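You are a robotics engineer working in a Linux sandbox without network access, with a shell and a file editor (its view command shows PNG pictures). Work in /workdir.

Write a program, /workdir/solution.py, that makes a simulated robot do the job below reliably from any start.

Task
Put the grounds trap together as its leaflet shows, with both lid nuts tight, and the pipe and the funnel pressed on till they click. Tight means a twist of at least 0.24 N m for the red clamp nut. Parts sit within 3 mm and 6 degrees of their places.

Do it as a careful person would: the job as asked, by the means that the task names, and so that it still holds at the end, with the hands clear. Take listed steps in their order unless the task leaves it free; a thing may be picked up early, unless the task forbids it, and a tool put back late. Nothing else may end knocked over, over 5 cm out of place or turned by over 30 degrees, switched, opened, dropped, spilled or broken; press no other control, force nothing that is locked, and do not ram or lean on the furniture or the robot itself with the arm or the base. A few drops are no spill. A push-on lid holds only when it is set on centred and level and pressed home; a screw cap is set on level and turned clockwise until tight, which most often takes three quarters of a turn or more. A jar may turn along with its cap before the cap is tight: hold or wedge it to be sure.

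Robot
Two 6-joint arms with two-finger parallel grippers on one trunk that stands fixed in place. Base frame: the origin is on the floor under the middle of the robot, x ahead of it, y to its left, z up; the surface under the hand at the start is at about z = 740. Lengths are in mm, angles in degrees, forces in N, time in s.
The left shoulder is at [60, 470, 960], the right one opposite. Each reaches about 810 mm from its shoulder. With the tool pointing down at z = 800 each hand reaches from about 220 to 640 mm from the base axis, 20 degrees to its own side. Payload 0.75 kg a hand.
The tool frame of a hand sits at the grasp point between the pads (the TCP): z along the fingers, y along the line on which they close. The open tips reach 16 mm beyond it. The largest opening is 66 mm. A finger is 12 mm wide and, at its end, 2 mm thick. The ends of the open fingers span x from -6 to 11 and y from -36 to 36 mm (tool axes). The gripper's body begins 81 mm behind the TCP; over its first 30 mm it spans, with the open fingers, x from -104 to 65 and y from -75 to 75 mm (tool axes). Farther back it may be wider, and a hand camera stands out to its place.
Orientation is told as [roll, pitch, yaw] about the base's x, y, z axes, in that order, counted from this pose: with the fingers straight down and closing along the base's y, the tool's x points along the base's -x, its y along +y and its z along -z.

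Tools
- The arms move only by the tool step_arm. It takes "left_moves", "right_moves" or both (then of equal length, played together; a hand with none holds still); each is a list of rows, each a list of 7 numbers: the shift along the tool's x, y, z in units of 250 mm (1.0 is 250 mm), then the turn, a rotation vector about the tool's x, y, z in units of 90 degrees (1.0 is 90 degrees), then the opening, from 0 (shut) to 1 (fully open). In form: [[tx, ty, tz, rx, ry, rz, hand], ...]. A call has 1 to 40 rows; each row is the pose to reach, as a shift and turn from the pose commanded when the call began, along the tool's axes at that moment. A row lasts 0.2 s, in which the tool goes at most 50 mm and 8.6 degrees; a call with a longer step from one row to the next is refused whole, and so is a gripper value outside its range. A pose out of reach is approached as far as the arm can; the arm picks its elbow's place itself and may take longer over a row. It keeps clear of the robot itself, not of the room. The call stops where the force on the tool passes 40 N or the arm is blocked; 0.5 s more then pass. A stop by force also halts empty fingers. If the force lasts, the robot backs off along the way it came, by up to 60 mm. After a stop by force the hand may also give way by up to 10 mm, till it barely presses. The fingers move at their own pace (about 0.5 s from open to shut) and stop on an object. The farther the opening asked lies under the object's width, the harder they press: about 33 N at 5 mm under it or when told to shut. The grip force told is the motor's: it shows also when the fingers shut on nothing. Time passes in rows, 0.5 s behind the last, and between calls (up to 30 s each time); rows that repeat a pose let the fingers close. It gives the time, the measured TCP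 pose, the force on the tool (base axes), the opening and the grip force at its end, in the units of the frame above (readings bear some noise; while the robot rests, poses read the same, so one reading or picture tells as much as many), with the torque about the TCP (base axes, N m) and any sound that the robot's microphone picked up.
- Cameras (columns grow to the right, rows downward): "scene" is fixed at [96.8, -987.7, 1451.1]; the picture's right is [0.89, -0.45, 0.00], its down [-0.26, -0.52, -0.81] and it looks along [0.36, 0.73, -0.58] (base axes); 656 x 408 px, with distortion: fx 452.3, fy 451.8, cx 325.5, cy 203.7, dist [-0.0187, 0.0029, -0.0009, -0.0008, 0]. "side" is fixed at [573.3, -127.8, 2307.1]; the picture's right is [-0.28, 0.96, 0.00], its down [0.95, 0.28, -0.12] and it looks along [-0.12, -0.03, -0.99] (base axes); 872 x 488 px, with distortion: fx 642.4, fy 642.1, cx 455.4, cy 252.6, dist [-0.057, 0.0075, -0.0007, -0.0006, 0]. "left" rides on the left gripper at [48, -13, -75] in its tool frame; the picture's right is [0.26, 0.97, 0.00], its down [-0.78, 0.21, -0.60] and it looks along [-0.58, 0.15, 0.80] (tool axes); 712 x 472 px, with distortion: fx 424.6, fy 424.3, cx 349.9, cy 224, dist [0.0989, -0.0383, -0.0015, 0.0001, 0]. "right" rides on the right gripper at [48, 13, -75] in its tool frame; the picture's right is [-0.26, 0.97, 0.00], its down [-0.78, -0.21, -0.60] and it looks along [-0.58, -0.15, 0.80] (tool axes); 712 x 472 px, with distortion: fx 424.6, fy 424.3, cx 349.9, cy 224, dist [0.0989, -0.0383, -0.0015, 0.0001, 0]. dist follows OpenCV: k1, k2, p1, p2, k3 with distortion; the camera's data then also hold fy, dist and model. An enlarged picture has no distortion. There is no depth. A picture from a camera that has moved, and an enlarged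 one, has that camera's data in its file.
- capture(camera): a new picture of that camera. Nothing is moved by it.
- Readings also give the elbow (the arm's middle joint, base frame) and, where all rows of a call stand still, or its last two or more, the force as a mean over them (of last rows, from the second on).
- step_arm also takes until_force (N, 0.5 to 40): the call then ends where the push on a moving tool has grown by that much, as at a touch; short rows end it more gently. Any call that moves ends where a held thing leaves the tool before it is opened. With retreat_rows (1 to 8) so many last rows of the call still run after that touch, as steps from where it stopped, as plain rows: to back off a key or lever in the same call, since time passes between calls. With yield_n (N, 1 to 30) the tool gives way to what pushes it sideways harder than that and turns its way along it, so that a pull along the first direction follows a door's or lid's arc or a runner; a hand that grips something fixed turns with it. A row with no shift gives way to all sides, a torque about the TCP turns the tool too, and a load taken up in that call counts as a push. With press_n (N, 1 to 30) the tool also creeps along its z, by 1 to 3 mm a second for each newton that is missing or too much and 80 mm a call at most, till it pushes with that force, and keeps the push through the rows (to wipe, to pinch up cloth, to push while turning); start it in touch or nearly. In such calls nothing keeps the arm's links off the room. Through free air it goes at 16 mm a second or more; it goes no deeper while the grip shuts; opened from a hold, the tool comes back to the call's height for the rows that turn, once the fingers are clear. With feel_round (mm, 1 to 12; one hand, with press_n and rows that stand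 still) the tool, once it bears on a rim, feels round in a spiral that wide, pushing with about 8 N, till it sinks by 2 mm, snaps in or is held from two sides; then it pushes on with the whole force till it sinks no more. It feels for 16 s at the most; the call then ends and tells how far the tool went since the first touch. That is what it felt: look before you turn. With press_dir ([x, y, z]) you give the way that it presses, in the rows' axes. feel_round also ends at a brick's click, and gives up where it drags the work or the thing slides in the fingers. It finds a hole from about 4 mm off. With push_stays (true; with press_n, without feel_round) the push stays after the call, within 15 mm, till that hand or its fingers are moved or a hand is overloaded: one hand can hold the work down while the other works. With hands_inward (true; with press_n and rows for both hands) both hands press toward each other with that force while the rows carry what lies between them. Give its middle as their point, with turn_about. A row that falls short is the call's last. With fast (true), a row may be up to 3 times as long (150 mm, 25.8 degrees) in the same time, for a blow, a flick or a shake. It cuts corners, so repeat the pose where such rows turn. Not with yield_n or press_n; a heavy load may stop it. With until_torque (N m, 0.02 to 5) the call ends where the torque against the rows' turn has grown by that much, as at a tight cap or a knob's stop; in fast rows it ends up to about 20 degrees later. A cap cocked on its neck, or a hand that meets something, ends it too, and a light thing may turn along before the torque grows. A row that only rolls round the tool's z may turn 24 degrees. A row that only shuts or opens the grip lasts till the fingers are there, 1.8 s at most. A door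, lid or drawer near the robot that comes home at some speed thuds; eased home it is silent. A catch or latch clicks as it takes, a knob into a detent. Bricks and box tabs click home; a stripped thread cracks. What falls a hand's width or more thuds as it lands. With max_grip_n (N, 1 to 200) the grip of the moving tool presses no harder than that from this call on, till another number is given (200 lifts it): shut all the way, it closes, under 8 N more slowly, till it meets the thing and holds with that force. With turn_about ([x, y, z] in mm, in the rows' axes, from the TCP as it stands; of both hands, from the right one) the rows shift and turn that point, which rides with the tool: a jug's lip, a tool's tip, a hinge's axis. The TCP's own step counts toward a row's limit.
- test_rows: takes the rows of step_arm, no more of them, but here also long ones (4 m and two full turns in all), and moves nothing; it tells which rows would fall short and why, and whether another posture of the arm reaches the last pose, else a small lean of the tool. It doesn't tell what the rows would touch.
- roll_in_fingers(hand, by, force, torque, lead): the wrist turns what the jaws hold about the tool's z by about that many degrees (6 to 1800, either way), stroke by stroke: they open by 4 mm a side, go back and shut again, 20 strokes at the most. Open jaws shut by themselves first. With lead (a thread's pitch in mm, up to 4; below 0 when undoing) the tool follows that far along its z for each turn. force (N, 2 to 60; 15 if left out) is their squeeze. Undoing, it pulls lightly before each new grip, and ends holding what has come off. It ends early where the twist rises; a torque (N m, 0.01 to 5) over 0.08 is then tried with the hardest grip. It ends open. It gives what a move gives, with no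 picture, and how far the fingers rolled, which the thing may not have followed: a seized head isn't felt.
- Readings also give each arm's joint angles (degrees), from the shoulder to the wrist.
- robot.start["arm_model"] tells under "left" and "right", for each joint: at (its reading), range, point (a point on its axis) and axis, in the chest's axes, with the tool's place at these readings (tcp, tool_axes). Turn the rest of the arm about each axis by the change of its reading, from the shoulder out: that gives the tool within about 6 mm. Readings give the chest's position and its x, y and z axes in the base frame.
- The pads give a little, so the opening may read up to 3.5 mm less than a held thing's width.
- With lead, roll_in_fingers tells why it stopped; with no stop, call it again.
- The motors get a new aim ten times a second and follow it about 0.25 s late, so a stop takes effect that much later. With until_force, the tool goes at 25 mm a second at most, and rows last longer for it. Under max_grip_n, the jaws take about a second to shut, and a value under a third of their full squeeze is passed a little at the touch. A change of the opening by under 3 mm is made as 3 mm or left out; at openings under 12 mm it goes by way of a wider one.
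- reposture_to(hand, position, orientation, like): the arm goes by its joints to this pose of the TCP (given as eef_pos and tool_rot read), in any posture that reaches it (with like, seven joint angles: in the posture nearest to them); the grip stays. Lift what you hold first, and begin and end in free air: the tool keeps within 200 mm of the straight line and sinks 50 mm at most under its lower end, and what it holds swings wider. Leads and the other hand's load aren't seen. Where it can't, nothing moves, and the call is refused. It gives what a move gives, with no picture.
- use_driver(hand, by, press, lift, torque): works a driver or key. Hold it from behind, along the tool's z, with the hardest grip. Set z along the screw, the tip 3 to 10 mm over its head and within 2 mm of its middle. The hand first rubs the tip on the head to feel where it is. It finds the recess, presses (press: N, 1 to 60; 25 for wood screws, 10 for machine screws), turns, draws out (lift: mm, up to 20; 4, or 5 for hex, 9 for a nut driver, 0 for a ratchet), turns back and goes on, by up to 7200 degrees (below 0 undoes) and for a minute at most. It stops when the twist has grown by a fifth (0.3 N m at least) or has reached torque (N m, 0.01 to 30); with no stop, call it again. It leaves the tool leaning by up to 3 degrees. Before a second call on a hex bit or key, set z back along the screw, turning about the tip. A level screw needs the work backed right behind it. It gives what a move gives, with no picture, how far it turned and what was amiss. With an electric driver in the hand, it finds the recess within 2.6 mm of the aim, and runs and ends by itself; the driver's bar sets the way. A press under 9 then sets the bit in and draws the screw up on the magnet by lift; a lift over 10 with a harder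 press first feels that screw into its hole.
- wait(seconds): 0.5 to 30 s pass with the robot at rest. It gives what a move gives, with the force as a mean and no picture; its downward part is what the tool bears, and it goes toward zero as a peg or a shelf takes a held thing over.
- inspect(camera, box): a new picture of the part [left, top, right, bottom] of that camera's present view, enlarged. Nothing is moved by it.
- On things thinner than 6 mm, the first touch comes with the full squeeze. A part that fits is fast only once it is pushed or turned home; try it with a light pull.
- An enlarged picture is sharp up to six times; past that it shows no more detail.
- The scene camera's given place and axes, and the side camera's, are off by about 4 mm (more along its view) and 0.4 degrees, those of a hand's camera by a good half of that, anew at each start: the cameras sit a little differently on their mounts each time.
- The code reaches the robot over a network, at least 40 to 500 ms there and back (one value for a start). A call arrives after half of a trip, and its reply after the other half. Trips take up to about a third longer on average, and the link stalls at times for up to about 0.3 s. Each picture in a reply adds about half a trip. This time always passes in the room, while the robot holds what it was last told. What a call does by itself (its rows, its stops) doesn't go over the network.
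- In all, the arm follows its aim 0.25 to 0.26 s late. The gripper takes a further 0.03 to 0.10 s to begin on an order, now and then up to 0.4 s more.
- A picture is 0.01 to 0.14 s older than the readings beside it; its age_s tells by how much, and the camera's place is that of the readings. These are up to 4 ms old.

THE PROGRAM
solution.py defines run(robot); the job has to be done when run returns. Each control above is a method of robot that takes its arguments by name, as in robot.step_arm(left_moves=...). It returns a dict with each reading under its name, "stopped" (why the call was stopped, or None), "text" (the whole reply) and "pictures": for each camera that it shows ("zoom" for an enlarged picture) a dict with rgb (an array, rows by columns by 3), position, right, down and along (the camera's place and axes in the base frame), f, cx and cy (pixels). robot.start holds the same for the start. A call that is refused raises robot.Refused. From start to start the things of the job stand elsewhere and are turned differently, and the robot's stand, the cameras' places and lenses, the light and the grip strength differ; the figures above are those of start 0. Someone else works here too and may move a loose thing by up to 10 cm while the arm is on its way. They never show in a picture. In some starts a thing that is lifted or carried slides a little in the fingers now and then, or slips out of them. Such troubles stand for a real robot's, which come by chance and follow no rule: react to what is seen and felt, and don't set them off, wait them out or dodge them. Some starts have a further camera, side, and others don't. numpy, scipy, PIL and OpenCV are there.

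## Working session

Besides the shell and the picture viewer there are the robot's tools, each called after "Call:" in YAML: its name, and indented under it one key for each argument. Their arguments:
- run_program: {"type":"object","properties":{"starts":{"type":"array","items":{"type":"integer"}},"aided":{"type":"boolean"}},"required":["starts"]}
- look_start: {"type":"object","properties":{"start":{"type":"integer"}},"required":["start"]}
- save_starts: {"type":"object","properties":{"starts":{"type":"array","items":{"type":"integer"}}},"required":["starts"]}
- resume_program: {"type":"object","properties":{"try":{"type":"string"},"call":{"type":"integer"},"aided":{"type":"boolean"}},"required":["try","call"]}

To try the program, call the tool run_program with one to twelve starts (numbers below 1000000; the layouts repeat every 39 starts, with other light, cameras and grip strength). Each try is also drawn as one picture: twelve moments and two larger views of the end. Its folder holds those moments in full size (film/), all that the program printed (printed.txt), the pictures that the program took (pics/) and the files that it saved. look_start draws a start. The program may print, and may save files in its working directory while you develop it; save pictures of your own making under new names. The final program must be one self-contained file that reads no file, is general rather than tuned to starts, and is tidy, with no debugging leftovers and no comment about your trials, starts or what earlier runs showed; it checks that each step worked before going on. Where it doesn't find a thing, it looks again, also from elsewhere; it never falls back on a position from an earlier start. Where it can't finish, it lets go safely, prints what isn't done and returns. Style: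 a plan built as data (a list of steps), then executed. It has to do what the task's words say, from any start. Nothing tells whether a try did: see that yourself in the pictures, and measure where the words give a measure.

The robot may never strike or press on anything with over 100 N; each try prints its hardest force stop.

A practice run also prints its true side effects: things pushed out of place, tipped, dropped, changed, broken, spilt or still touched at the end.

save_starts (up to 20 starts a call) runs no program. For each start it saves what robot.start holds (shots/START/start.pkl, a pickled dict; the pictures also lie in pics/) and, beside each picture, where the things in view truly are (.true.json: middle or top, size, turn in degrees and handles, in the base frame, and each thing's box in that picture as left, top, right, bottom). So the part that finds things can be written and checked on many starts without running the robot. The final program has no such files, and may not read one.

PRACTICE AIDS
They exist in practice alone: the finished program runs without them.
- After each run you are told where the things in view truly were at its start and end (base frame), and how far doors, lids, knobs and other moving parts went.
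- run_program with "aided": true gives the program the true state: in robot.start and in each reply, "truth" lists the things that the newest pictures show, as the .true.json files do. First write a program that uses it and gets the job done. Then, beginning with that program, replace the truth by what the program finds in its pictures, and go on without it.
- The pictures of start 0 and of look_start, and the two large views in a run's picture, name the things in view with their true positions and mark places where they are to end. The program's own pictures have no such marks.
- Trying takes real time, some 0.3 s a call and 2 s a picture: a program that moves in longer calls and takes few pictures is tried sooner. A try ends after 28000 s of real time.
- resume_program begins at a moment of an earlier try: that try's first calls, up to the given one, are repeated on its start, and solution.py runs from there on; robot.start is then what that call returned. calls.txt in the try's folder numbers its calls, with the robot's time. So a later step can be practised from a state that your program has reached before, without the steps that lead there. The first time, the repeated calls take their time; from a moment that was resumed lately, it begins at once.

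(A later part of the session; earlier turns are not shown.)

View /workdir/v/m1.png

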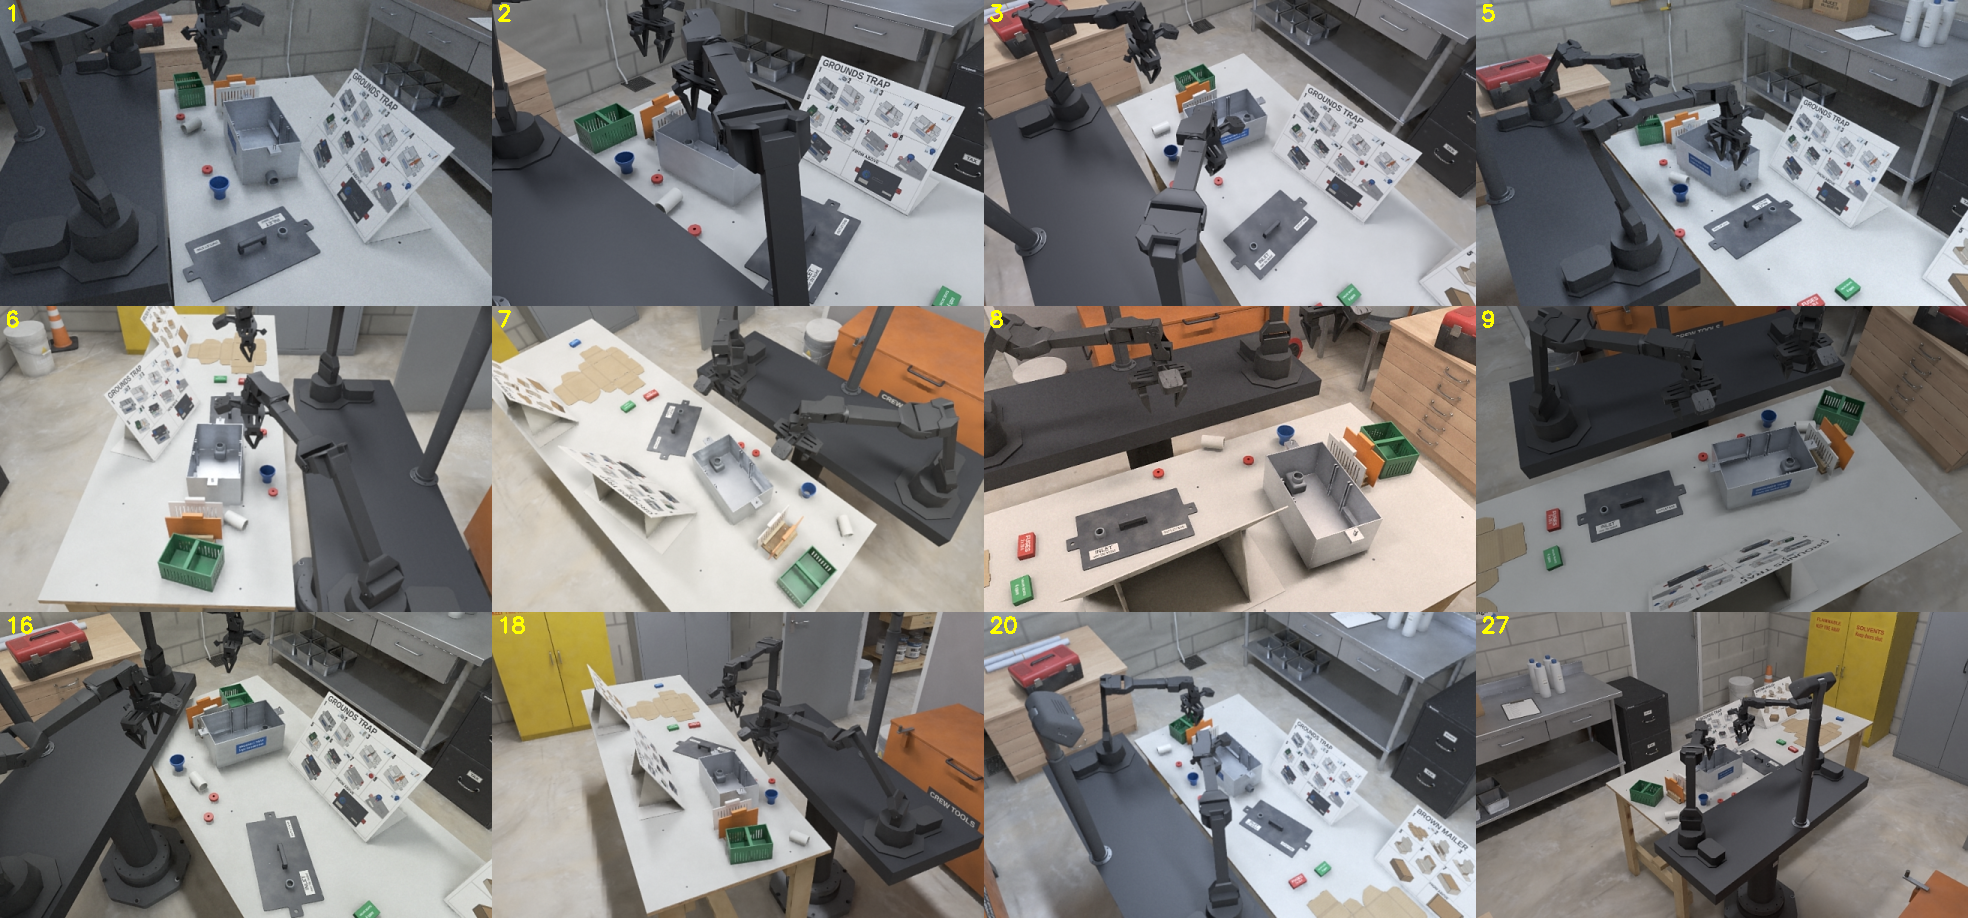

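```bash
cd /workdir && cat > solution.py <<'E'
def run(robot):
    r=robot.inspect(camera='scene',box=[440,130,540,230]); print(r['text']); print({k:v for k,v in r['pictures']['zoom'].items() if k!='rgb'}, r['pictures']['zoom']['rgb'].shape, list(r))
    robot.inspect(camera='right',box=[230,200,600,472])
    robot.inspect(camera='right',box=[380,330,600,472])
    robot.inspect(camera='right',box=[230,330,450,472])
    robot.inspect(camera='right',box=[230,220,450,370])
    robot.inspect(camera='right',box=[380,220,600,370])
    robot.inspect(camera='side',box=[360,230,520,340])
    robot.inspect(camera='scene',box=[260,150,400,280])
    robot.inspect(camera='scene',box=[410,110,620,330])
    print([m for m in dir(robot) if not m.startswith('_')])
E
```

```text
(no output)
```

Call:
run_program:
  starts: [0]

```text
start 0: the program ran to its end; ended at 3 s after 9 calls; force stops 0; side effects: none; picture: runs/003_start0/film.png
truly, at the start (base frame, mm): grounds trap tank middle [491.0, -190.0, 813.0], turned -86.0 degrees; white baffle middle [520.0, 97.0, 811.0], turned -90.0 degrees; orange baffle middle [520.0, 153.0, 811.0], turned -90.0 degrees; strainer basket middle [596.0, 265.0, 780.0], turned -49.0 degrees; trap lid middle [443.0, -515.0, 758.0], turned -163.0 degrees; white standpipe middle [379.0, 152.0, 759.0], turned 41.0 degrees; red clamp nut middle [329.0, -180.0, 748.0], turned -131.0 degrees; red clamp nut middle [255.0, 53.0, 748.0], turned 153.0 degrees; blue inlet funnel middle [313.0, -72.0, 765.0], turned -119.0 degrees
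truly, at the end (base frame, mm): grounds trap tank middle [491.0, -190.0, 813.0], turned -86.0 degrees; white baffle middle [520.0, 97.0, 811.0], turned -90.0 degrees; orange baffle middle [520.0, 153.0, 811.0], turned -90.0 degrees; strainer basket middle [596.0, 265.0, 780.0], turned -49.0 degrees; trap lid middle [443.0, -515.0, 758.0], turned -163.0 degrees; white standpipe middle [379.0, 152.0, 759.0], turned 41.0 degrees; red clamp nut middle [329.0, -180.0, 748.0], turned -131.0 degrees; red clamp nut middle [255.0, 53.0, 748.0], turned 153.0 degrees; blue inlet funnel middle [313.0, -72.0, 765.0], turned -119.0 degrees
4.09 times; it has an f, cx and cy of its own
{'position': array([  96.8, -987.7, 1451.1]), 'right': array([ 0.8946, -0.4468,  0.    ]), 'down': array([-0.2597, -0.52  , -0.8137]), 'along': array([ 0.3636,  0.728 , -0.5813]), 'f': 1850.1, 'cx': -347.9, 'cy': 302.9, 'age_s': 0.102} (412, 656, 3) ['stopped', 'text', '4.09 times; it has an f, cx and cy of its own', 'pictures']
['Refused', 'start']
```

```bash
cd /workdir && ls -R runs/003_start0 | head -60; cat runs/003_start0/calls.txt; python3 -c "
import cv2,glob,numpy as np
fs=sorted(glob.glob('runs/003_start0/pics/*zoom*.png'))
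ims=[cv2.imread(f) for f in fs]
print([i.shape for i in ims])
r=lambda i:cv2.resize(cv2.rotate(i,cv2.ROTATE_180),(712,472))
cv2.imwrite('v/a.png',np.vstack([np.hstack([r(ims[2]),r(ims[3])]),np.hstack([r(ims[5]),r(ims[4])])]))
"
```

```text
runs/003_start0:
calls.txt
film
film.png
pics
printed.txt
solution.py

runs/003_start0/film:
00_0s.png
01_0s.png
02_0s.png
03_0s.png
04_0s.png
05_0s.png
06_3s.png
07_3s.png
08_3s.png
09_3s.png
10_3s.png
11_3s.png

runs/003_start0/pics:
000_left.json
000_left.png
000_right.json
000_right.png
000_scene.json
000_scene.png
000_side.json
000_side.png
001_zoom.json
001_zoom.png
002_zoom.json
002_zoom.png
003_zoom.json
003_zoom.png
004_zoom.json
004_zoom.png
005_zoom.json
005_zoom.png
006_zoom.json
006_zoom.png
007_zoom.json
007_zoom.png
008_zoom.json
008_zoom.png
009_zoom.json
009_zoom.png
1 0.2 s inspect
2 0.5 s inspect
3 0.7 s inspect
4 1.0 s inspect
5 1.3 s inspect
6 1.6 s inspect
7 1.8 s inspect
8 2.2 s inspect
9 2.4 s inspect
[(412, 656, 3), (475, 712, 3), (475, 712, 3), (475, 712, 3), (475, 712, 3), (475, 712, 3), (487, 872, 3), (412, 656, 3), (412, 656, 3)]
```

View /workdir/v/a.png

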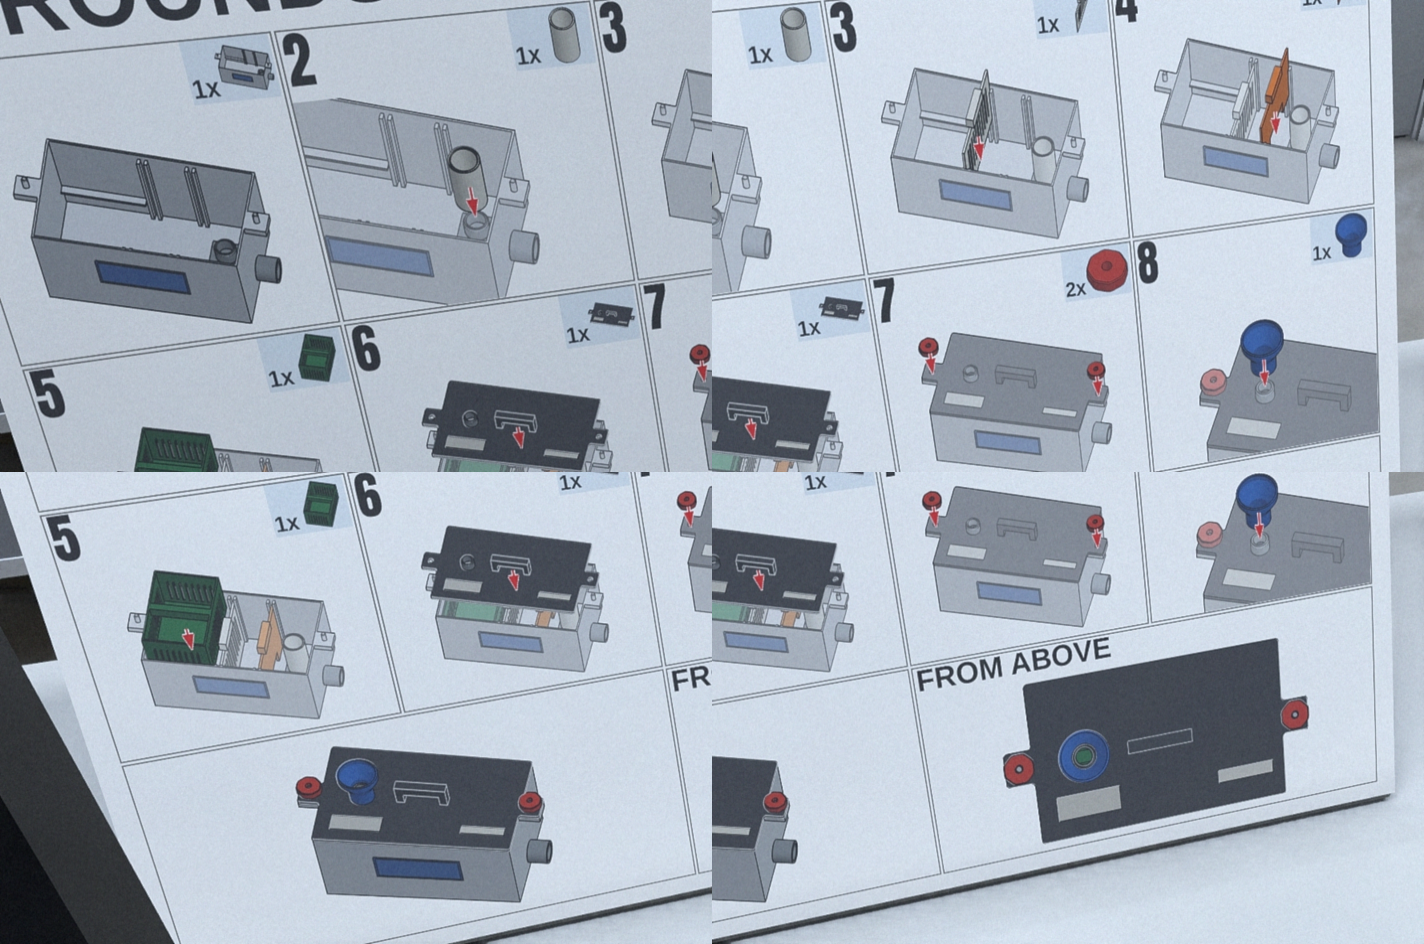

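```bash
cd /workdir && mkdir -p dev && cat > dev/truth.py <<'E'
import pickle,json,numpy as np
def things(s):
    th={}
    for c in ['scene','side','left','right']:
        try: t=json.load(open(f'/workdir/shots/{s}/pics/000_{c}.true.json'))
        except Exception: continue
        for x in t['things']:
            th[(x['name'],tuple(x['centre']))]=x
    out={}
    short={'grounds trap tank':'tank','white baffle':'white','orange baffle':'orange','strainer basket':'basket','trap lid':'lid','white standpipe':'pipe','red clamp nut':'nut','blue inlet funnel':'funnel'}
    for (n,c),x in th.items():
        k=short.get(n,n)
        if k=='nut': k='nut0' if 'nut0' not in out else 'nut1'
        out[k]=x
    return out
E
python3 - <<'E'
import sys; sys.path.insert(0,'/workdir/dev')
from truth import *
S={'L':np.array([60,470]),'R':np.array([60,-470])}
def lean(p,z):
    o=[]
    for k,s in S.items():
        d=np.linalg.norm(p-s)
        for a in range(0,91):
            w=np.hypot(d-200*np.sin(np.radians(a)),z+200*np.cos(np.radians(a))-960)
            if w<595: break
        o.append(a)
    return '%2d/%2d'%tuple(o)
print('lean needed L/R')
print('s  sock  slotO slotW baskT lidT  studO studI | white orang baske lid   pipe  nut0  nut1  funnel')
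for s in range(39):
    t=things(s); c=np.array(t['tank']['centre'][:2]); y=np.radians(t['tank']['yaw']); u=np.array([np.cos(y),np.sin(y)])
    print('%2d'%s,*[lean(c+u*a,z) for a,z in [(110,880),(45,990),(-20,990),(-80,950),(0,930),(155,900),(-155,900)]],'|',*[lean(np.array(t[k]['centre'][:2]),z) for k,z in [('white',860),('orange',860),('basket',810),('lid',770),('pipe',760),('nut0',750),('nut1',750),('funnel',780)]])
print(set(k for s in range(39) for k in things(s)))
print(set((k,tuple(x['size'])) for s in range(39) for k,x in things(s).items()))
E
cat > dev/base0.py <<'E'
import numpy as np, pickle, time
from scipy.spatial.transform import Rotation as Rot
R0=np.diag([-1.,1.,-1.])
def rpy(r): return Rot.from_euler('xyz',r,degrees=True).as_matrix()@R0
class Arm:
    def __init__(s,robot,h):
        s.robot,s.h=robot,h; s.last=robot.start
        s.p=np.array(robot.start[h+'_eef_pos'],float); s.R=rpy([0,0,0]); s.g=1.0
    def meas(s): return np.array(s.last[s.h+'_eef_pos']),rpy(s.last[s.h+'_tool_rot'])
    def go(s,p,R=None,g=None,n=None,hold=0,**kw):
        R=s.R if R is None else R; g=s.g if g is None else g
        d=s.R.T@(np.array(p,float)-s.p); w=Rot.from_matrix(s.R.T@R).as_rotvec(degrees=True)
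        n=n or int(max(1,np.ceil(np.linalg.norm(d)/35),np.ceil(np.linalg.norm(w)/7)))
        rows=[[*(d*k/n/250),*(w*k/n/90),g] for k in list(range(1,n+1))+[n]*hold]
        s.last=s.robot.step_arm(**{s.h+'_moves':[[float(x) for x in r] for r in rows]},**kw)
        s.p,s.R,s.g=np.array(p,float),R,g
        return s.last
    def rep(s,tag=''):
        p,R=s.meas(); r=s.last; h=s.h
        print(tag,'t',r['time'],'cmd',s.p.round(1),'err',(p-s.p).round(1),Rot.from_matrix(R@s.R.T).as_rotvec(degrees=True).round(1),'F',r[h+'_force'],'T',r[h+'_torque'],'q',r[h+'_joint angles'],r['stopped'])
E
cat dev/base0.py > solution.py; cat >> solution.py <<'E'
def run(robot):
    a=Arm(robot,'right')
    t=time.time()
    r=a.go([380,-200,1050]); print(r['text']); print(list(r['pictures']), time.time()-t); a.rep()
    for i in range(6):
        a.go(a.p+[0,1,0]); a.rep('+y')
    for i in range(6):
        a.go(a.p+[0,-1,0]); a.rep('-y')
    for i in range(4):
        a.go(a.p+[0,0,2]); a.rep('+z')
    for i in range(6):
        a.go(a.p+[0,0,-2]); a.rep('-z')
    a.last=robot.wait(seconds=1); a.rep('wait')
    print(time.time()-t)
    print(robot.test_rows(right_moves=[[-1,0,0,0,0,0,1]])['text'])
E
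```

```text
lean needed L/R
s  sock  slotO slotW baskT lidT  studO studI | white orang baske lid   pipe  nut0  nut1  funnel
 0 90/ 0 90/ 0 68/ 0 45/ 0 76/ 0 90/ 0 23/ 8 |  2/44  0/64  0/90 90/ 0  0/32 34/ 0  0/ 0  1/ 0
 1 90/ 0 64/ 0 45/ 3 27/10 45/ 0 90/ 0  8/21 |  0/48  0/90  0/90 90/ 0  0/ 0  0/16 31/ 0 90/ 0
 2  0/56  0/44  2/30 12/14  0/29  0/90 25/ 0 |  0/90  0/90  0/90 90/ 0  0/ 0  0/ 0  0/26  0/69
 3 38/90 29/71 13/55  0/42 12/55 53/90  0/29 |  0/90  0/90  0/90 90/ 0  0/90  0/ 0 16/ 0  0/11
 4  0/ 9  0/33  0/51  0/72  0/40  5/ 0  0/90 |  0/90  0/90  0/90 90/ 0  0/23  0/ 0  0/ 0  0/90
 5 90/ 0 90/ 0 66/ 3 43/ 7 72/ 0 90/ 0 20/15 | 11/31  1/45  0/69 90/ 0 29/ 0 90/ 0  0/ 0 54/ 0
 6 69/ 0 50/ 0 34/ 9 18/17 34/ 0 90/ 0  0/30 |  0/61  0/90  0/90 90/ 0  0/30 90/ 0  0/ 0  0/ 0
 7 64/ 0 51/ 0 38/10 24/20 37/ 0 90/ 0  9/35 |  0/61  0/90  0/90 90/ 0  0/90 12/ 0 35/ 0  0/22
 8  0/90  0/90 13/90 25/90  2/90  0/90 44/90 |  0/90  0/90  0/90 41/ 0  0/18  0/ 0  0/61  0/90
 9  0/69  0/49  5/32 11/14  0/32  0/90 22/ 0 |  0/90  0/90  0/90 90/ 0  0/90  0/ 6  0/ 0  0/39
10  1/32  0/57  0/90  0/90  0/72 11/23  0/90 |  0/90  0/90  0/90 44/ 0  0/54  0/ 0  0/ 0  0/90
11  1/60  0/90  0/90  0/90  0/90 12/48  0/90 |  0/90  0/90  0/90 46/ 0  0/90  0/28  0/54  0/90
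12 14/ 0 10/23  0/38  0/51  0/28 25/ 0  0/90 |  0/90  0/90  0/90 68/ 0  0/ 9  0/ 0  0/ 0  0/55
13 90/ 0 64/ 0 43/ 2 25/ 8 44/ 0 90/ 0  5/19 |  0/33  0/50  0/90 90/ 0  0/11  0/ 0 52/ 0  0/54
14  0/90  0/90 10/90 22/90  0/90  0/90 40/90 |  0/90  0/90  0/90 39/ 0  0/90  0/31 23/24  0/ 7
15  0/60  0/46  0/30  8/13  0/30  0/90 21/ 0 |  0/90  0/90  0/90 90/ 0  0/90  0/ 0  0/ 0  0/31
16  0/90  0/90  0/90  0/73  0/90  0/90  0/41 |  0/90  0/90  0/90 90/34  0/ 1  6/ 1 27/ 0  0/ 4
17 49/ 0 38/ 0 23/ 9  6/18 22/ 0 69/ 0  0/31 |  0/48  0/79  0/90 90/ 0  0/49  1/ 0  9/ 0  0/17
18 76/ 0 53/ 0 37/ 3 20/11 36/ 0 90/ 0  1/24 |  2/44  0/64  0/90 90/ 0  0/90 18/ 0  1/ 0  0/ 0
19 70/ 0 54/ 8 40/22 27/31 39/12 90/ 0 12/48 |  0/61  0/90 16/90 90/ 0 10/ 0  0/ 0 27/ 0  0/90
20 18/24 14/46  3/65  0/90  0/53 29/17  0/90 |  0/90  0/90  0/90 90/ 0  0/90  0/90  0/ 0  0/31
21  0/33  0/59  0/90  0/90  0/75  7/24  0/90 |  0/90  0/90  0/90 63/ 0  0/90  0/44  0/90  0/ 0
22 90/ 0 59/ 0 39/ 1 21/ 7 40/ 0 90/ 0  0/17 |  0/48  0/79  0/90 90/ 0  0/ 0 21/ 0  0/ 0  0/23
23  0/29  0/54  0/86  0/90  0/66  7/19  0/90 |  0/90  0/90  0/90 47/ 0  0/90  0/ 0 44/16  0/36
24 90/ 0 80/ 7 55/17 37/25 56/ 8 90/ 0 19/37 |  0/61  0/90  0/90 90/ 0  0/23  0/ 5 63/ 0  0/ 0
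25  0/25  0/48  0/71  0/90  0/58 10/16  0/90 |  0/90  0/90  0/90 90/ 0  0/90  0/29  0/90  0/90
26 90/ 0 90/ 0 56/ 3 36/ 8 58/ 0 90/ 0 14/17 |  0/61  0/90  0/90 90/ 0 17/90  0/30 55/ 0 21/ 0
27 56/ 0 44/ 0 29/12 13/20 28/ 2 90/ 0  0/34 |  0/71  0/90  0/90 90/ 0  0/90  0/ 0  0/ 1  0/29
28  7/ 0  4/21  0/37  0/51  0/27 17/ 0  0/90 |  0/90  0/90  0/90 90/ 0  0/90  0/52  0/ 0  0/23
29 38/90 30/90 15/69  0/50 14/72 54/90  0/34 |  0/90  0/90  0/90 90/ 0  0/45  0/90  0/ 0  0/ 0
30 90/ 0 66/ 0 47/11 30/19 47/ 2 90/ 0 12/31 |  0/61  0/90  0/90 90/ 0  0/90 67/ 0 26/ 0  0/17
31 36/63 29/50 16/37  1/23 15/36 50/90  0/ 8 |  0/71  0/90  0/90 90/ 0  0/ 8  0/ 0  0/ 0  0/90
32  0/19  0/44  0/64  0/90  0/52  4/ 9  0/90 |  0/90  0/90  0/90 90/ 0  0/90  0/90  0/14  0/53
33 52/ 0 41/ 0 27/ 2 12/12 26/ 0 73/ 0  0/26 |  0/48  0/79  0/90 90/ 0 16/ 0  0/ 0 46/ 0  0/90
34  0/ 3  0/26  0/42  0/56  0/32 10/ 0  0/90 |  0/90  0/90  0/90 55/ 0  0/90  0/40  0/ 0  0/90
35  0/35 13/57 26/88 35/90 16/68  0/27 53/90 |  0/90  0/90  0/90 90/ 0  0/90 29/ 0  0/ 0  0/54
36 65/ 0 49/ 9 33/20 17/28 33/11 90/ 0  0/41 |  0/90  0/90  0/90 90/ 0  0/21 35/ 0  0/ 0  0/ 0
37 38/ 0 32/ 2 19/16  4/27 17/ 6 52/ 0  0/43 |  0/71  0/90  0/90 90/ 0  0/90  0/ 0 90/ 0  0/ 3
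38 43/51 35/41 23/28  9/13 21/27 57/70  0/ 0 |  0/71  0/90  0/90 90/ 0  0/34  0/ 0 20/ 0  0/ 0
{'nut0', 'lid', 'white', 'fuse carton', 'pipe', 'tank', 'nut1', 'basket', 'funnel', 'orange', 'trap leaflet'}
{('orange', (13.0, 162.0, 119.0)), ('basket', (104.0, 154.0, 80.0)), ('pipe', (39.0, 39.0, 70.0)), ('nut0', (34.0, 34.0, 16.0)), ('nut1', (34.0, 34.0, 16.0)), ('tank', (342.0, 170.0, 146.0)), ('funnel', (56.0, 56.0, 50.0)), ('fuse carton', (66.0, 36.0, 18.0)), ('lid', (342.0, 172.0, 36.0)), ('trap leaflet', (420.0, 193.0, 265.0)), ('white', (13.0, 162.0, 119.0))}
```

Call:
run_program:
  starts: [0]

```text
start 0: the program ran to its end; ended at 23 s after 25 calls; force stops 0; side effects: none; picture: runs/004_start0/film.png
truly, at the start (base frame, mm): grounds trap tank middle [491.0, -190.0, 813.0], turned -86.0 degrees; white baffle middle [520.0, 97.0, 811.0], turned -90.0 degrees; orange baffle middle [520.0, 153.0, 811.0], turned -90.0 degrees; strainer basket middle [596.0, 265.0, 780.0], turned -49.0 degrees; trap lid middle [443.0, -515.0, 758.0], turned -163.0 degrees; white standpipe middle [379.0, 152.0, 759.0], turned 41.0 degrees; red clamp nut middle [329.0, -180.0, 748.0], turned -131.0 degrees; red clamp nut middle [255.0, 53.0, 748.0], turned 153.0 degrees; blue inlet funnel middle [313.0, -72.0, 765.0], turned -119.0 degrees
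truly, at the end (base frame, mm): grounds trap tank middle [491.0, -190.0, 813.0], turned -86.0 degrees; white baffle middle [520.0, 97.0, 811.0], turned -90.0 degrees; orange baffle middle [520.0, 153.0, 811.0], turned -90.0 degrees; strainer basket middle [596.0, 265.0, 780.0], turned -49.0 degrees; trap lid middle [443.0, -515.0, 758.0], turned -163.0 degrees; white standpipe middle [379.0, 152.0, 759.0], turned 41.0 degrees; red clamp nut middle [329.0, -180.0, 748.0], turned -131.0 degrees; red clamp nut middle [255.0, 53.0, 748.0], turned 153.0 degrees; blue inlet funnel middle [313.0, -72.0, 765.0], turned -119.0 degrees
.9] T [-0.05, 0.04, 0.02] q [40.7, 12.2, 0.0, 75.9, 0.0, 92.4, 40.5] None
-y t 10.5 cmd [ 380. -198. 1050.] err [-1.7  1.6  1.1] [-0.3  0.4  0.2] F [-0.5, 0.5, 0.4] T [-0.03, 0.02, -0.05] q [40.7, 12.2, 0.0, 75.9, 0.0, 92.4, 40.4] None
-y t 11.4 cmd [ 380. -199. 1050.] err [-1.1  1.9  0.9] [-0.3  0.4  0.2] F [1.1, 1.1, 1.8] T [-0.03, 0.02, -0.03] q [40.5, 12.2, 0.0, 75.9, 0.0, 92.4, 40.3] None
-y t 12.3 cmd [ 380. -200. 1050.] err [-1.1  2.8  0.7] [-0.3  0.4  0.2] F [0.8, 1.1, 0.9] T [-0.03, 0.02, 0.0] q [40.5, 12.2, 0.0, 75.9, 0.0, 92.4, 40.3] None
+z t 13.2 cmd [ 380. -200. 1052.] err [-0.6  2.2 -1.3] [-0.3  0.4  0.2] F [-0.7, 0.5, -0.9] T [0.05, -0.05, 0.02] q [40.4, 12.2, 0.0, 75.9, 0.0, 92.4, 40.1] None
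+z t 14.0 cmd [ 380. -200. 1054.] err [-1.4  1.3 -3.5] [-0.5  0.6  0.2] F [-0.7, -0.4, -1.1] T [0.08, -0.06, -0.02] q [40.4, 12.2, 0.0, 75.9, 0.0, 92.7, 40.1] None
+z t 14.9 cmd [ 380. -200. 1056.] err [-1.8  0.5 -4.4] [-0.7  0.8  0.2] F [-1.6, -1.6, -2.0] T [0.07, -0.05, 0.02] q [40.4, 12.2, 0.0, 75.7, 0.0, 93.2, 40.1] None
+z t 15.8 cmd [ 380. -200. 1058.] err [-2.   0.3 -5.1] [-0.7  0.9  0.2] F [-1.4, -1.4, -3.2] T [0.07, -0.09, 0.0] q [40.3, 12.2, 0.0, 75.5, 0.0, 93.4, 40.1] None
-z t 16.7 cmd [ 380. -200. 1056.] err [-1.8  0.4 -2.9] [-0.7  0.8  0.2] F [-1.6, -1.0, -1.5] T [-0.03, 0.08, 0.02] q [40.3, 12.2, 0.0, 75.5, 0.0, 93.4, 40.1] None
-z t 17.6 cmd [ 380. -200. 1054.] err [-1.1  0.7 -0.7] [-0.5  0.6  0.2] F [0.6, -0.1, 0.8] T [-0.04, 0.08, 0.02] q [40.3, 12.2, 0.0, 75.4, 0.0, 93.2, 40.1] None
-z t 18.5 cmd [ 380. -200. 1052.] err [-0.2  1.7  0.3] [-0.4  0.4  0.2] F [2.2, 1.2, 1.5] T [-0.05, 0.06, -0.03] q [40.3, 12.2, 0.0, 75.6, 0.0, 92.8, 40.1] None
-z t 19.3 cmd [ 380. -200. 1050.] err [0.1 1.8 0.7] [-0.3  0.4  0.2] F [1.1, 2.3, 2.5] T [-0.05, 0.06, -0.01] q [40.3, 12.2, 0.0, 75.9, 0.0, 92.4, 40.1] None
-z t 20.2 cmd [ 380. -200. 1048.] err [ 0.   1.4 -0.3] [-0.4  0.4  0.2] F [1.2, 1.1, 1.7] T [-0.05, 0.09, 0.0] q [40.3, 12.2, 0.0, 76.5, 0.0, 91.9, 40.1] None
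-z t 21.1 cmd [ 380. -200. 1046.] err [-0.5  1.4 -1.1] [-0.4  0.5  0.2] F [1.1, 2.1, 1.8] T [-0.04, 0.06, 0.02] q [40.3, 12.2, 0.0, 77.0, 0.0, 91.5, 40.1] None
wait t 22.8 cmd [ 380. -200. 1046.] err [-0.6  1.2 -1.5] [-0.5  0.6  0.2] F [1.7, 2.1, 2.5] T [-0.09, 0.05, -0.01] q [40.3, 12.2, 0.0, 77.1, 0.0, 91.5, 40.1] None
20.48957657814026
right hand would fall short: row 1 (row 1: the arm is stretched; short by 111.0 mm and 0.0 degrees; no clear posture reaches the last pose from here)
```

```bash
cd /workdir && head -32 runs/004_start0/printed.txt | cut -c1-200; ls runs/004_start0/pics | head -20; ls runs/004_start0/pics | wc -l; du -sh runs; df -h /workdir | tail -1
```

```text
time: 1.7
left_eef_pos: [354.2, 13.8, 1007.6]
left_tool_rot: [0.9, 0.5, -0.1]
left_force: [2.6, -3.9, 0.7]
left_torque: [0.05, 0.05, -0.01]
left_opening: 66.1
left_grasp_force: 0.0
left_joint angles: [57.2, 46.4, 0.0, 27.5, 0.0, 107.2, 57.1]
left_elbow: [200.1, 253.1, 1124.1]
right_eef_pos: [376.5, -205.2, 1052.7]
right_tool_rot: [-0.5, 0.6, 0.2]
right_force: [-3.1, -2.7, -2.1]
right_torque: [-0.08, 0.1, 0.04]
right_opening: 66.1
right_grasp_force: 0.0
right_joint angles: [39.9, 10.9, 0.0, 77.3, 0.1, 92.5, 39.6]
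right_elbow: [148.8, -395.9, 1243.3]
right joints allow a turn about the tool's z of: [130.0, -210.0]
chest position: [-0.0, 0.3, 960.1]
chest axes: [[1.0, 0.0, 0.0], [0.0, 1.0, 0.0], [0.0, 0.0, 1.0]]
[] 1.65736722946167
 t 1.7 cmd [ 380. -200. 1050.] err [-3.5 -5.2  2.7] [-0.5  0.6  0.2] F [-3.1, -2.7, -2.1] T [-0.08, 0.1, 0.04] q [39.9, 10.9, 0.0, 77.3, 0.1, 92.5, 39.6] None
+y t 2.6 cmd [ 380. -199. 1050.] err [-3.8 -3.4  1.9] [-0.4  0.6  0.3] F [-3.0, -3.2, -2.2] T [-0.04, 0.07, 0.02] q [40.2, 11.3, 0.0, 77.0, 0.1, 92.5, 39.9] None
+y t 3.5 cmd [ 380. -198. 1050.] err [-3.3 -3.6  1.9] [-0.4  0.5  0.2] F [-2.6, -3.3, -2.5] T [-0.03, 0.04, 0.0] q [40.3, 11.4, 0.0, 76.9, 0.1, 92.5, 40.0] None
+y t 4.3 cmd [ 380. -197. 1050.] err [-2.6 -2.7  1.5] [-0.4  0.5  0.2] F [-3.2, -3.0, -2.3] T [0.03, 0.01, -0.01] q [40.4, 11.7, 0.0, 76.5, 0.1, 92.5, 40.1] None
+y t 5.2 cmd [ 380. -196. 1050.] err [-2.5 -2.8  1.5] [-0.3  0.5  0.2] F [-3.4, -3.7, -2.2] T [-0.06, 0.03, 0.05] q [40.5, 11.8, 0.0, 76.3, 0.1, 92.5, 40.2] None
+y t 6.1 cmd [ 380. -195. 1050.] err [-2.6 -2.4  1. ] [-0.3  0.4  0.2] F [-2.5, -2.7, -3.0] T [-0.02, 0.03, 0.0] q [40.6, 12.0, 0.0, 76.1, 0.1, 92.5, 40.3] None
+y t 7.0 cmd [ 380. -194. 1050.] err [-2.1 -2.5  0.9] [-0.3  0.4  0.2] F [-2.7, -3.7, -1.6] T [0.03, 0.0, -0.01] q [40.7, 12.2, 0.0, 75.9, 0.1, 92.5, 40.5] None
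-y t 7.9 cmd [ 380. -195. 1050.] err [-2.  -1.3  1.1] [-0.3  0.4  0.2] F [-2.2, -2.3, -1.2] T [-0.01, 0.01, 0.03] q [40.7, 12.2, 0.0, 75.9, 0.1, 92.5, 40.5] None
-y t 8.7 cmd [ 380. -196. 1050.] err [-1.9 -0.2  1.1] [-0.3  0.4  0.2] F [-1.0, -1.3, -0.6] T [-0.02, 0.08, 0.0] q [40.7, 12.2, 0.0, 75.9, 0.1, 92.4, 40.5] None
-y t 9.6 cmd [ 380. -197. 1050.] err [-1.8  0.8  1. ] [-0.3  0.4  0.2] F [0.3, 0.5, 0.9] T [-0.05, 0.04, 0.02] q [40.7, 12.2, 0.0, 75.9, 0.0, 92.4, 40.5] None
-y t 10.5 cmd [ 380. -198. 1050.] err [-1.7  1.6  1.1] [-0.3  0.4  0.2] F [-0.5, 0.5, 0.4] T [-0.03, 0.02, -0.05] q [40.7, 12.2, 0.0, 75.9, 0.0, 92.4, 40.4] None
000_left.json
000_left.png
000_right.json
000_right.png
000_scene.json
000_scene.png
000_side.json
000_side.png
8
17M	runs
/dev/vda        252G  1.6G   80G   2% /
```

```bash
cd /workdir && cat >> dev/base0.py <<'E'
def proj(pic,P):
    d=np.array(P,float)-pic['position']; z=d@pic['along']
    return np.array([d@pic['right']/z*pic['f']+pic['cx'],d@pic['down']/z*pic['f']+pic['cy']]),z
SH=[]
def shot(robot,cam,tag,P=None,size=None,base=None):
    if P is None:
        r=robot.capture(camera=cam); p=r['pictures'][cam]
    else:
        uv,z=proj(base,P); h=size/2*base['f']/z; H,W=base['rgb'].shape[:2]
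        box=[max(0,uv[0]-h),max(0,uv[1]-h*.66),min(W,uv[0]+h),min(H,uv[1]+h*.66)]
        if box[2]-box[0]<8 or box[3]-box[1]<8: print('skip',tag); return None
        p=robot.inspect(camera=cam,box=[int(b) for b in box])['pictures']['zoom']
    SH.append((tag,cam,p)); pickle.dump(SH,open('shots.pkl','wb')); return p
E
cat dev/base0.py > solution.py; cat >> solution.py <<'E'
def run(robot):
    R=Arm(robot,'right'); L=Arm(robot,'left')
    L.go([300,250,1100]); 
    # tank from right arm
    for i,(p,r) in enumerate([([430,-330,1100],[0,0,90]),([440,-220,1080],[0,20,0]),([400,-260,1020],[15,10,45]),([420,-330,980],[0,0,90]),([470,-180,1000],[0,0,-80]),([330,-200,900],[0,-25,0]),([430,-470,880],[0,-30,90])]):
        if i in (5,6): R.go([p[0],p[1],1050],rpy(r))
        R.go(p,rpy(r),hold=3); R.rep(i); b=shot(robot,'right','tank%d'%i)
        if i in (5,6): R.go([p[0],p[1],1050],rpy(r))
    for i,(p,r) in enumerate([([400,-520,980],[0,15,0]),([400,-520,860],[0,0,0]),([440,-600,850],[0,-20,100]),([230,-180,820],[0,-10,0])]):
        if i==3: R.go([230,-400,900],rpy([0,0,0]))
        R.go(p,rpy(r),hold=3); R.rep(i); b=shot(robot,'right','lid%d'%i)
    shot(robot,'right','nut',[329,-180,748],90,b)
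    shot(robot,'right','funnel',[313,-72,765],140,b)
    R.go([300,-400,1050],rpy([0,0,0]))
    for i,(p,r) in enumerate([([460,150,1020],[0,10,0]),([480,330,950],[0,-15,-90]),([520,270,960],[0,0,-10]),([320,180,860],[0,0,-45]),([280,0,880],[0,0,-60]),([370,100,900],[0,-15,0])]):
        L.go(p,rpy(r),hold=3); L.rep(i); b=shot(robot,'left','left%d'%i)
        if i==3: shot(robot,'left','pipe',[379,152,759],150,b)
        if i==4: shot(robot,'left','funnel',[313,-72,765],140,b)
E
cat > dev/sheet.py <<'E'
import sys,pickle,cv2,numpy as np
def sheet(ims,out,cols=3,w=600,h=400,tags=None):
    o=[]
    for i,im in enumerate(ims):
        s=min(w/im.shape[1],h/im.shape[0]); im=cv2.resize(im,None,fx=s,fy=s,interpolation=cv2.INTER_AREA if s<1 else cv2.INTER_CUBIC)[:h,:w]
        c=np.zeros((h,w,3),np.uint8); c[:im.shape[0],:im.shape[1]]=im
        if tags: cv2.putText(c,str(tags[i]),(5,18),0,0.6,(0,255,255),2)
        o.append(c)
    while len(o)%cols: o.append(o[0]*0)
    cv2.imwrite(out,np.vstack([np.hstack(o[i:i+cols]) for i in range(0,len(o),cols)]))
if __name__=='__main__':
    S=pickle.load(open(sys.argv[1],'rb')); idx=[int(x) for x in sys.argv[4:]] or range(len(S))
    cols=int(sys.argv[2]); w=int(sys.argv[3])
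    sheet([S[i][2]['rgb'][:,:,::-1] for i in idx],'/workdir/v/a.png',cols,w,w*2//3,[f'{i} {S[i][0]}' for i in idx])
E
```

```text
(no output)
```

Call:
run_program:
  starts: [0]

```text
start 0: the program ran to its end; ended at 80 s after 45 calls; force stops 0; side effects: none; picture: runs/005_start0/film.png
truly, at the start (base frame, mm): grounds trap tank middle [491.0, -190.0, 813.0], turned -86.0 degrees; white baffle middle [520.0, 97.0, 811.0], turned -90.0 degrees; orange baffle middle [520.0, 153.0, 811.0], turned -90.0 degrees; strainer basket middle [596.0, 265.0, 780.0], turned -49.0 degrees; trap lid middle [443.0, -515.0, 758.0], turned -163.0 degrees; white standpipe middle [379.0, 152.0, 759.0], turned 41.0 degrees; red clamp nut middle [329.0, -180.0, 748.0], turned -131.0 degrees; red clamp nut middle [255.0, 53.0, 748.0], turned 153.0 degrees; blue inlet funnel middle [313.0, -72.0, 765.0], turned -119.0 degrees
truly, at the end (base frame, mm): grounds trap tank middle [491.0, -190.0, 813.0], turned -86.0 degrees; white baffle middle [520.0, 97.0, 811.0], turned -90.0 degrees; orange baffle middle [520.0, 153.0, 811.0], turned -90.0 degrees; strainer basket middle [596.0, 265.0, 780.0], turned -49.0 degrees; trap lid middle [443.0, -515.0, 758.0], turned -163.0 degrees; white standpipe middle [379.0, 152.0, 759.0], turned 41.0 degrees; red clamp nut middle [329.0, -180.0, 748.0], turned -131.0 degrees; red clamp nut middle [255.0, 53.0, 748.0], turned 153.0 degrees; blue inlet funnel middle [313.0, -72.0, 765.0], turned -119.0 degrees; fuse carton middle [390.0, -760.0, 749.0], turned -6.0 degrees
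truly, parts that move: brown mailer left inner wall turns from 90 (shut) to 0 (open) degrees: 0 at the start, 0 to 0 on the way, 0 at the end; brown mailer left wall top turns from 90 (shut) to 0 (open) degrees: 0 at the start, 0 to 0 on the way, 0 at the end; brown mailer left outer wall turns from 90 (shut) to 0 (open) degrees: -0 at the start, -0 to -0 on the way, -0 at the end; brown mailer left back ear turns from 90 (shut) to 0 (open) degrees: 0 at the start, 0 to 0 on the way, 0 at the end
0.09, -0.01] q [28.8, 34.3, 0.0, 36.7, 8.8, 125.4, 23.0] None
2 t 12.6 cmd [ 400. -260. 1020.] err [  8.3 -14.8 -12.9] [ 0.8 -0.2  9.6] F [5.2, 1.9, 1.7] T [-0.03, 0.05, 0.04] q [24.9, 18.7, 0.0, 76.6, 8.9, 100.3, -28.2] None
3 t 15.8 cmd [ 420. -330.  980.] err [ 19.3  -8.7 -10.9] [ 1.6 -0.4  9.4] F [4.2, 1.4, 0.2] T [-0.01, 0.09, -0.02] q [18.4, 9.6, 0.0, 95.3, 1.5, 74.4, -81.5] None
4 t 22.4 cmd [ 470. -180. 1000.] err [-7.6 -7.4  3.5] [ 1.6 -1.8  9.9] F [-4.8, -3.5, -1.7] T [0.05, -0.08, -0.01] q [34.9, 25.6, 0.0, 64.7, 0.5, 87.3, 104.9] None
5 t 28.0 cmd [ 330. -200.  900.] err [  0.3 -26.    5.1] [ 1.9 -2.2  9.4] F [-0.1, 0.1, 1.4] T [-0.08, 0.05, -0.06] q [51.0, -2.3, 0.0, 129.0, -29.7, 34.9, 63.8] None
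6 t 35.6 cmd [ 430. -470.  880.] err [44.7 -6.8 -3.8] [ 2.  -2.1  9.5] F [0.3, -0.1, 0.7] T [0.02, 0.06, 0.05] q [-14.7, 25.9, 0.0, 95.8, 31.1, 73.1, -127.9] None
0 t 41.9 cmd [ 400. -520.  980.] err [ 48.8 -11.   -9.2] [ 2.5 -1.9  9.6] F [-3.5, -0.1, -0.8] T [0.03, -0.1, -0.02] q [-8.0, 17.2, 0.0, 85.1, -1.7, 90.8, -17.8] None
1 t 44.2 cmd [ 400. -520.  860.] err [56.1 -5.4 -2.8] [ 1.9 -2.2  9.6] F [1.2, 0.3, 1.9] T [0.01, 0.13, -0.02] q [-9.1, 17.7, 0.0, 107.1, 2.9, 53.7, -20.5] None
2 t 48.8 cmd [ 440. -600.  850.] err [ 66.2   3.6 -10. ] [ 2.3 -1.7  9.2] F [-4.5, 2.8, 0.8] T [-0.01, -0.06, -0.07] q [-23.2, 38.9, 0.0, 77.0, 17.7, 78.2, -138.6] None
3 t 55.4 cmd [ 230. -180.  820.] err [  0.6 -43.5  -4.1] [ 1.6 -2.   9.3] F [-2.4, -2.9, 1.6] T [-0.07, 0.01, -0.04] q [61.0, 5.9, 0.0, 137.6, -17.9, 29.0, 66.9] None
0 t 61.4 cmd [ 460.  150. 1020.] err [-0.8  0.1  5.7] [ 0.1  0.4 -0.2] F [-5.8, 4.1, -2.8] T [-0.04, -0.11, 0.01] q [36.3, 45.6, 0.0, 25.9, 6.8, 116.8, 38.7] None
1 t 65.8 cmd [480. 330. 950.] err [ 0.3 -0.2 -6. ] [-0.1  1.7 -0.1] F [4.1, -1.0, 0.2] T [0.04, 0.11, -0.01] q [11.7, 18.0, 0.0, 89.5, 15.9, 71.9, -83.2] None
2 t 69.8 cmd [520. 270. 960.] err [-2.   1.8  5.2] [-0.1  0.5 -0.1] F [-4.2, 2.2, -1.7] T [-0.07, -0.05, 0.0] q [23.3, 30.0, 0.0, 64.8, 0.3, 85.6, 13.1] None
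3 t 72.8 cmd [320. 180. 860.] err [ 1.1  4.  -2. ] [0.9 0.9 0.4] F [2.3, -2.2, -0.2] T [0.05, 0.03, -0.01] q [47.5, 17.2, 0.0, 107.6, 0.1, 56.6, 2.8] None
4 t 75.9 cmd [280.   0. 880.] err [-1.8  2.1  4.4] [ 0.2  0.1 -0. ] F [-2.1, 5.1, 0.9] T [-0.08, -0.06, -0.04] q [65.0, 36.9, 0.0, 68.6, 0.0, 74.7, 4.9] None
5 t 79.5 cmd [370. 100. 900.] err [-3.5  0.2 -7.7] [ 1.5  1.1 -0.2] F [1.5, -3.4, -1.0] T [-0.01, 0.01, 0.02] q [55.4, 25.0, 0.0, 88.7, -14.0, 60.2, 61.3] None
```

```bash
cd /workdir && python3 dev/sheet.py runs/005_start0/shots.pkl 3 660 0 1 2 3 4 5 7 8 9
```

```text
(no output)
```

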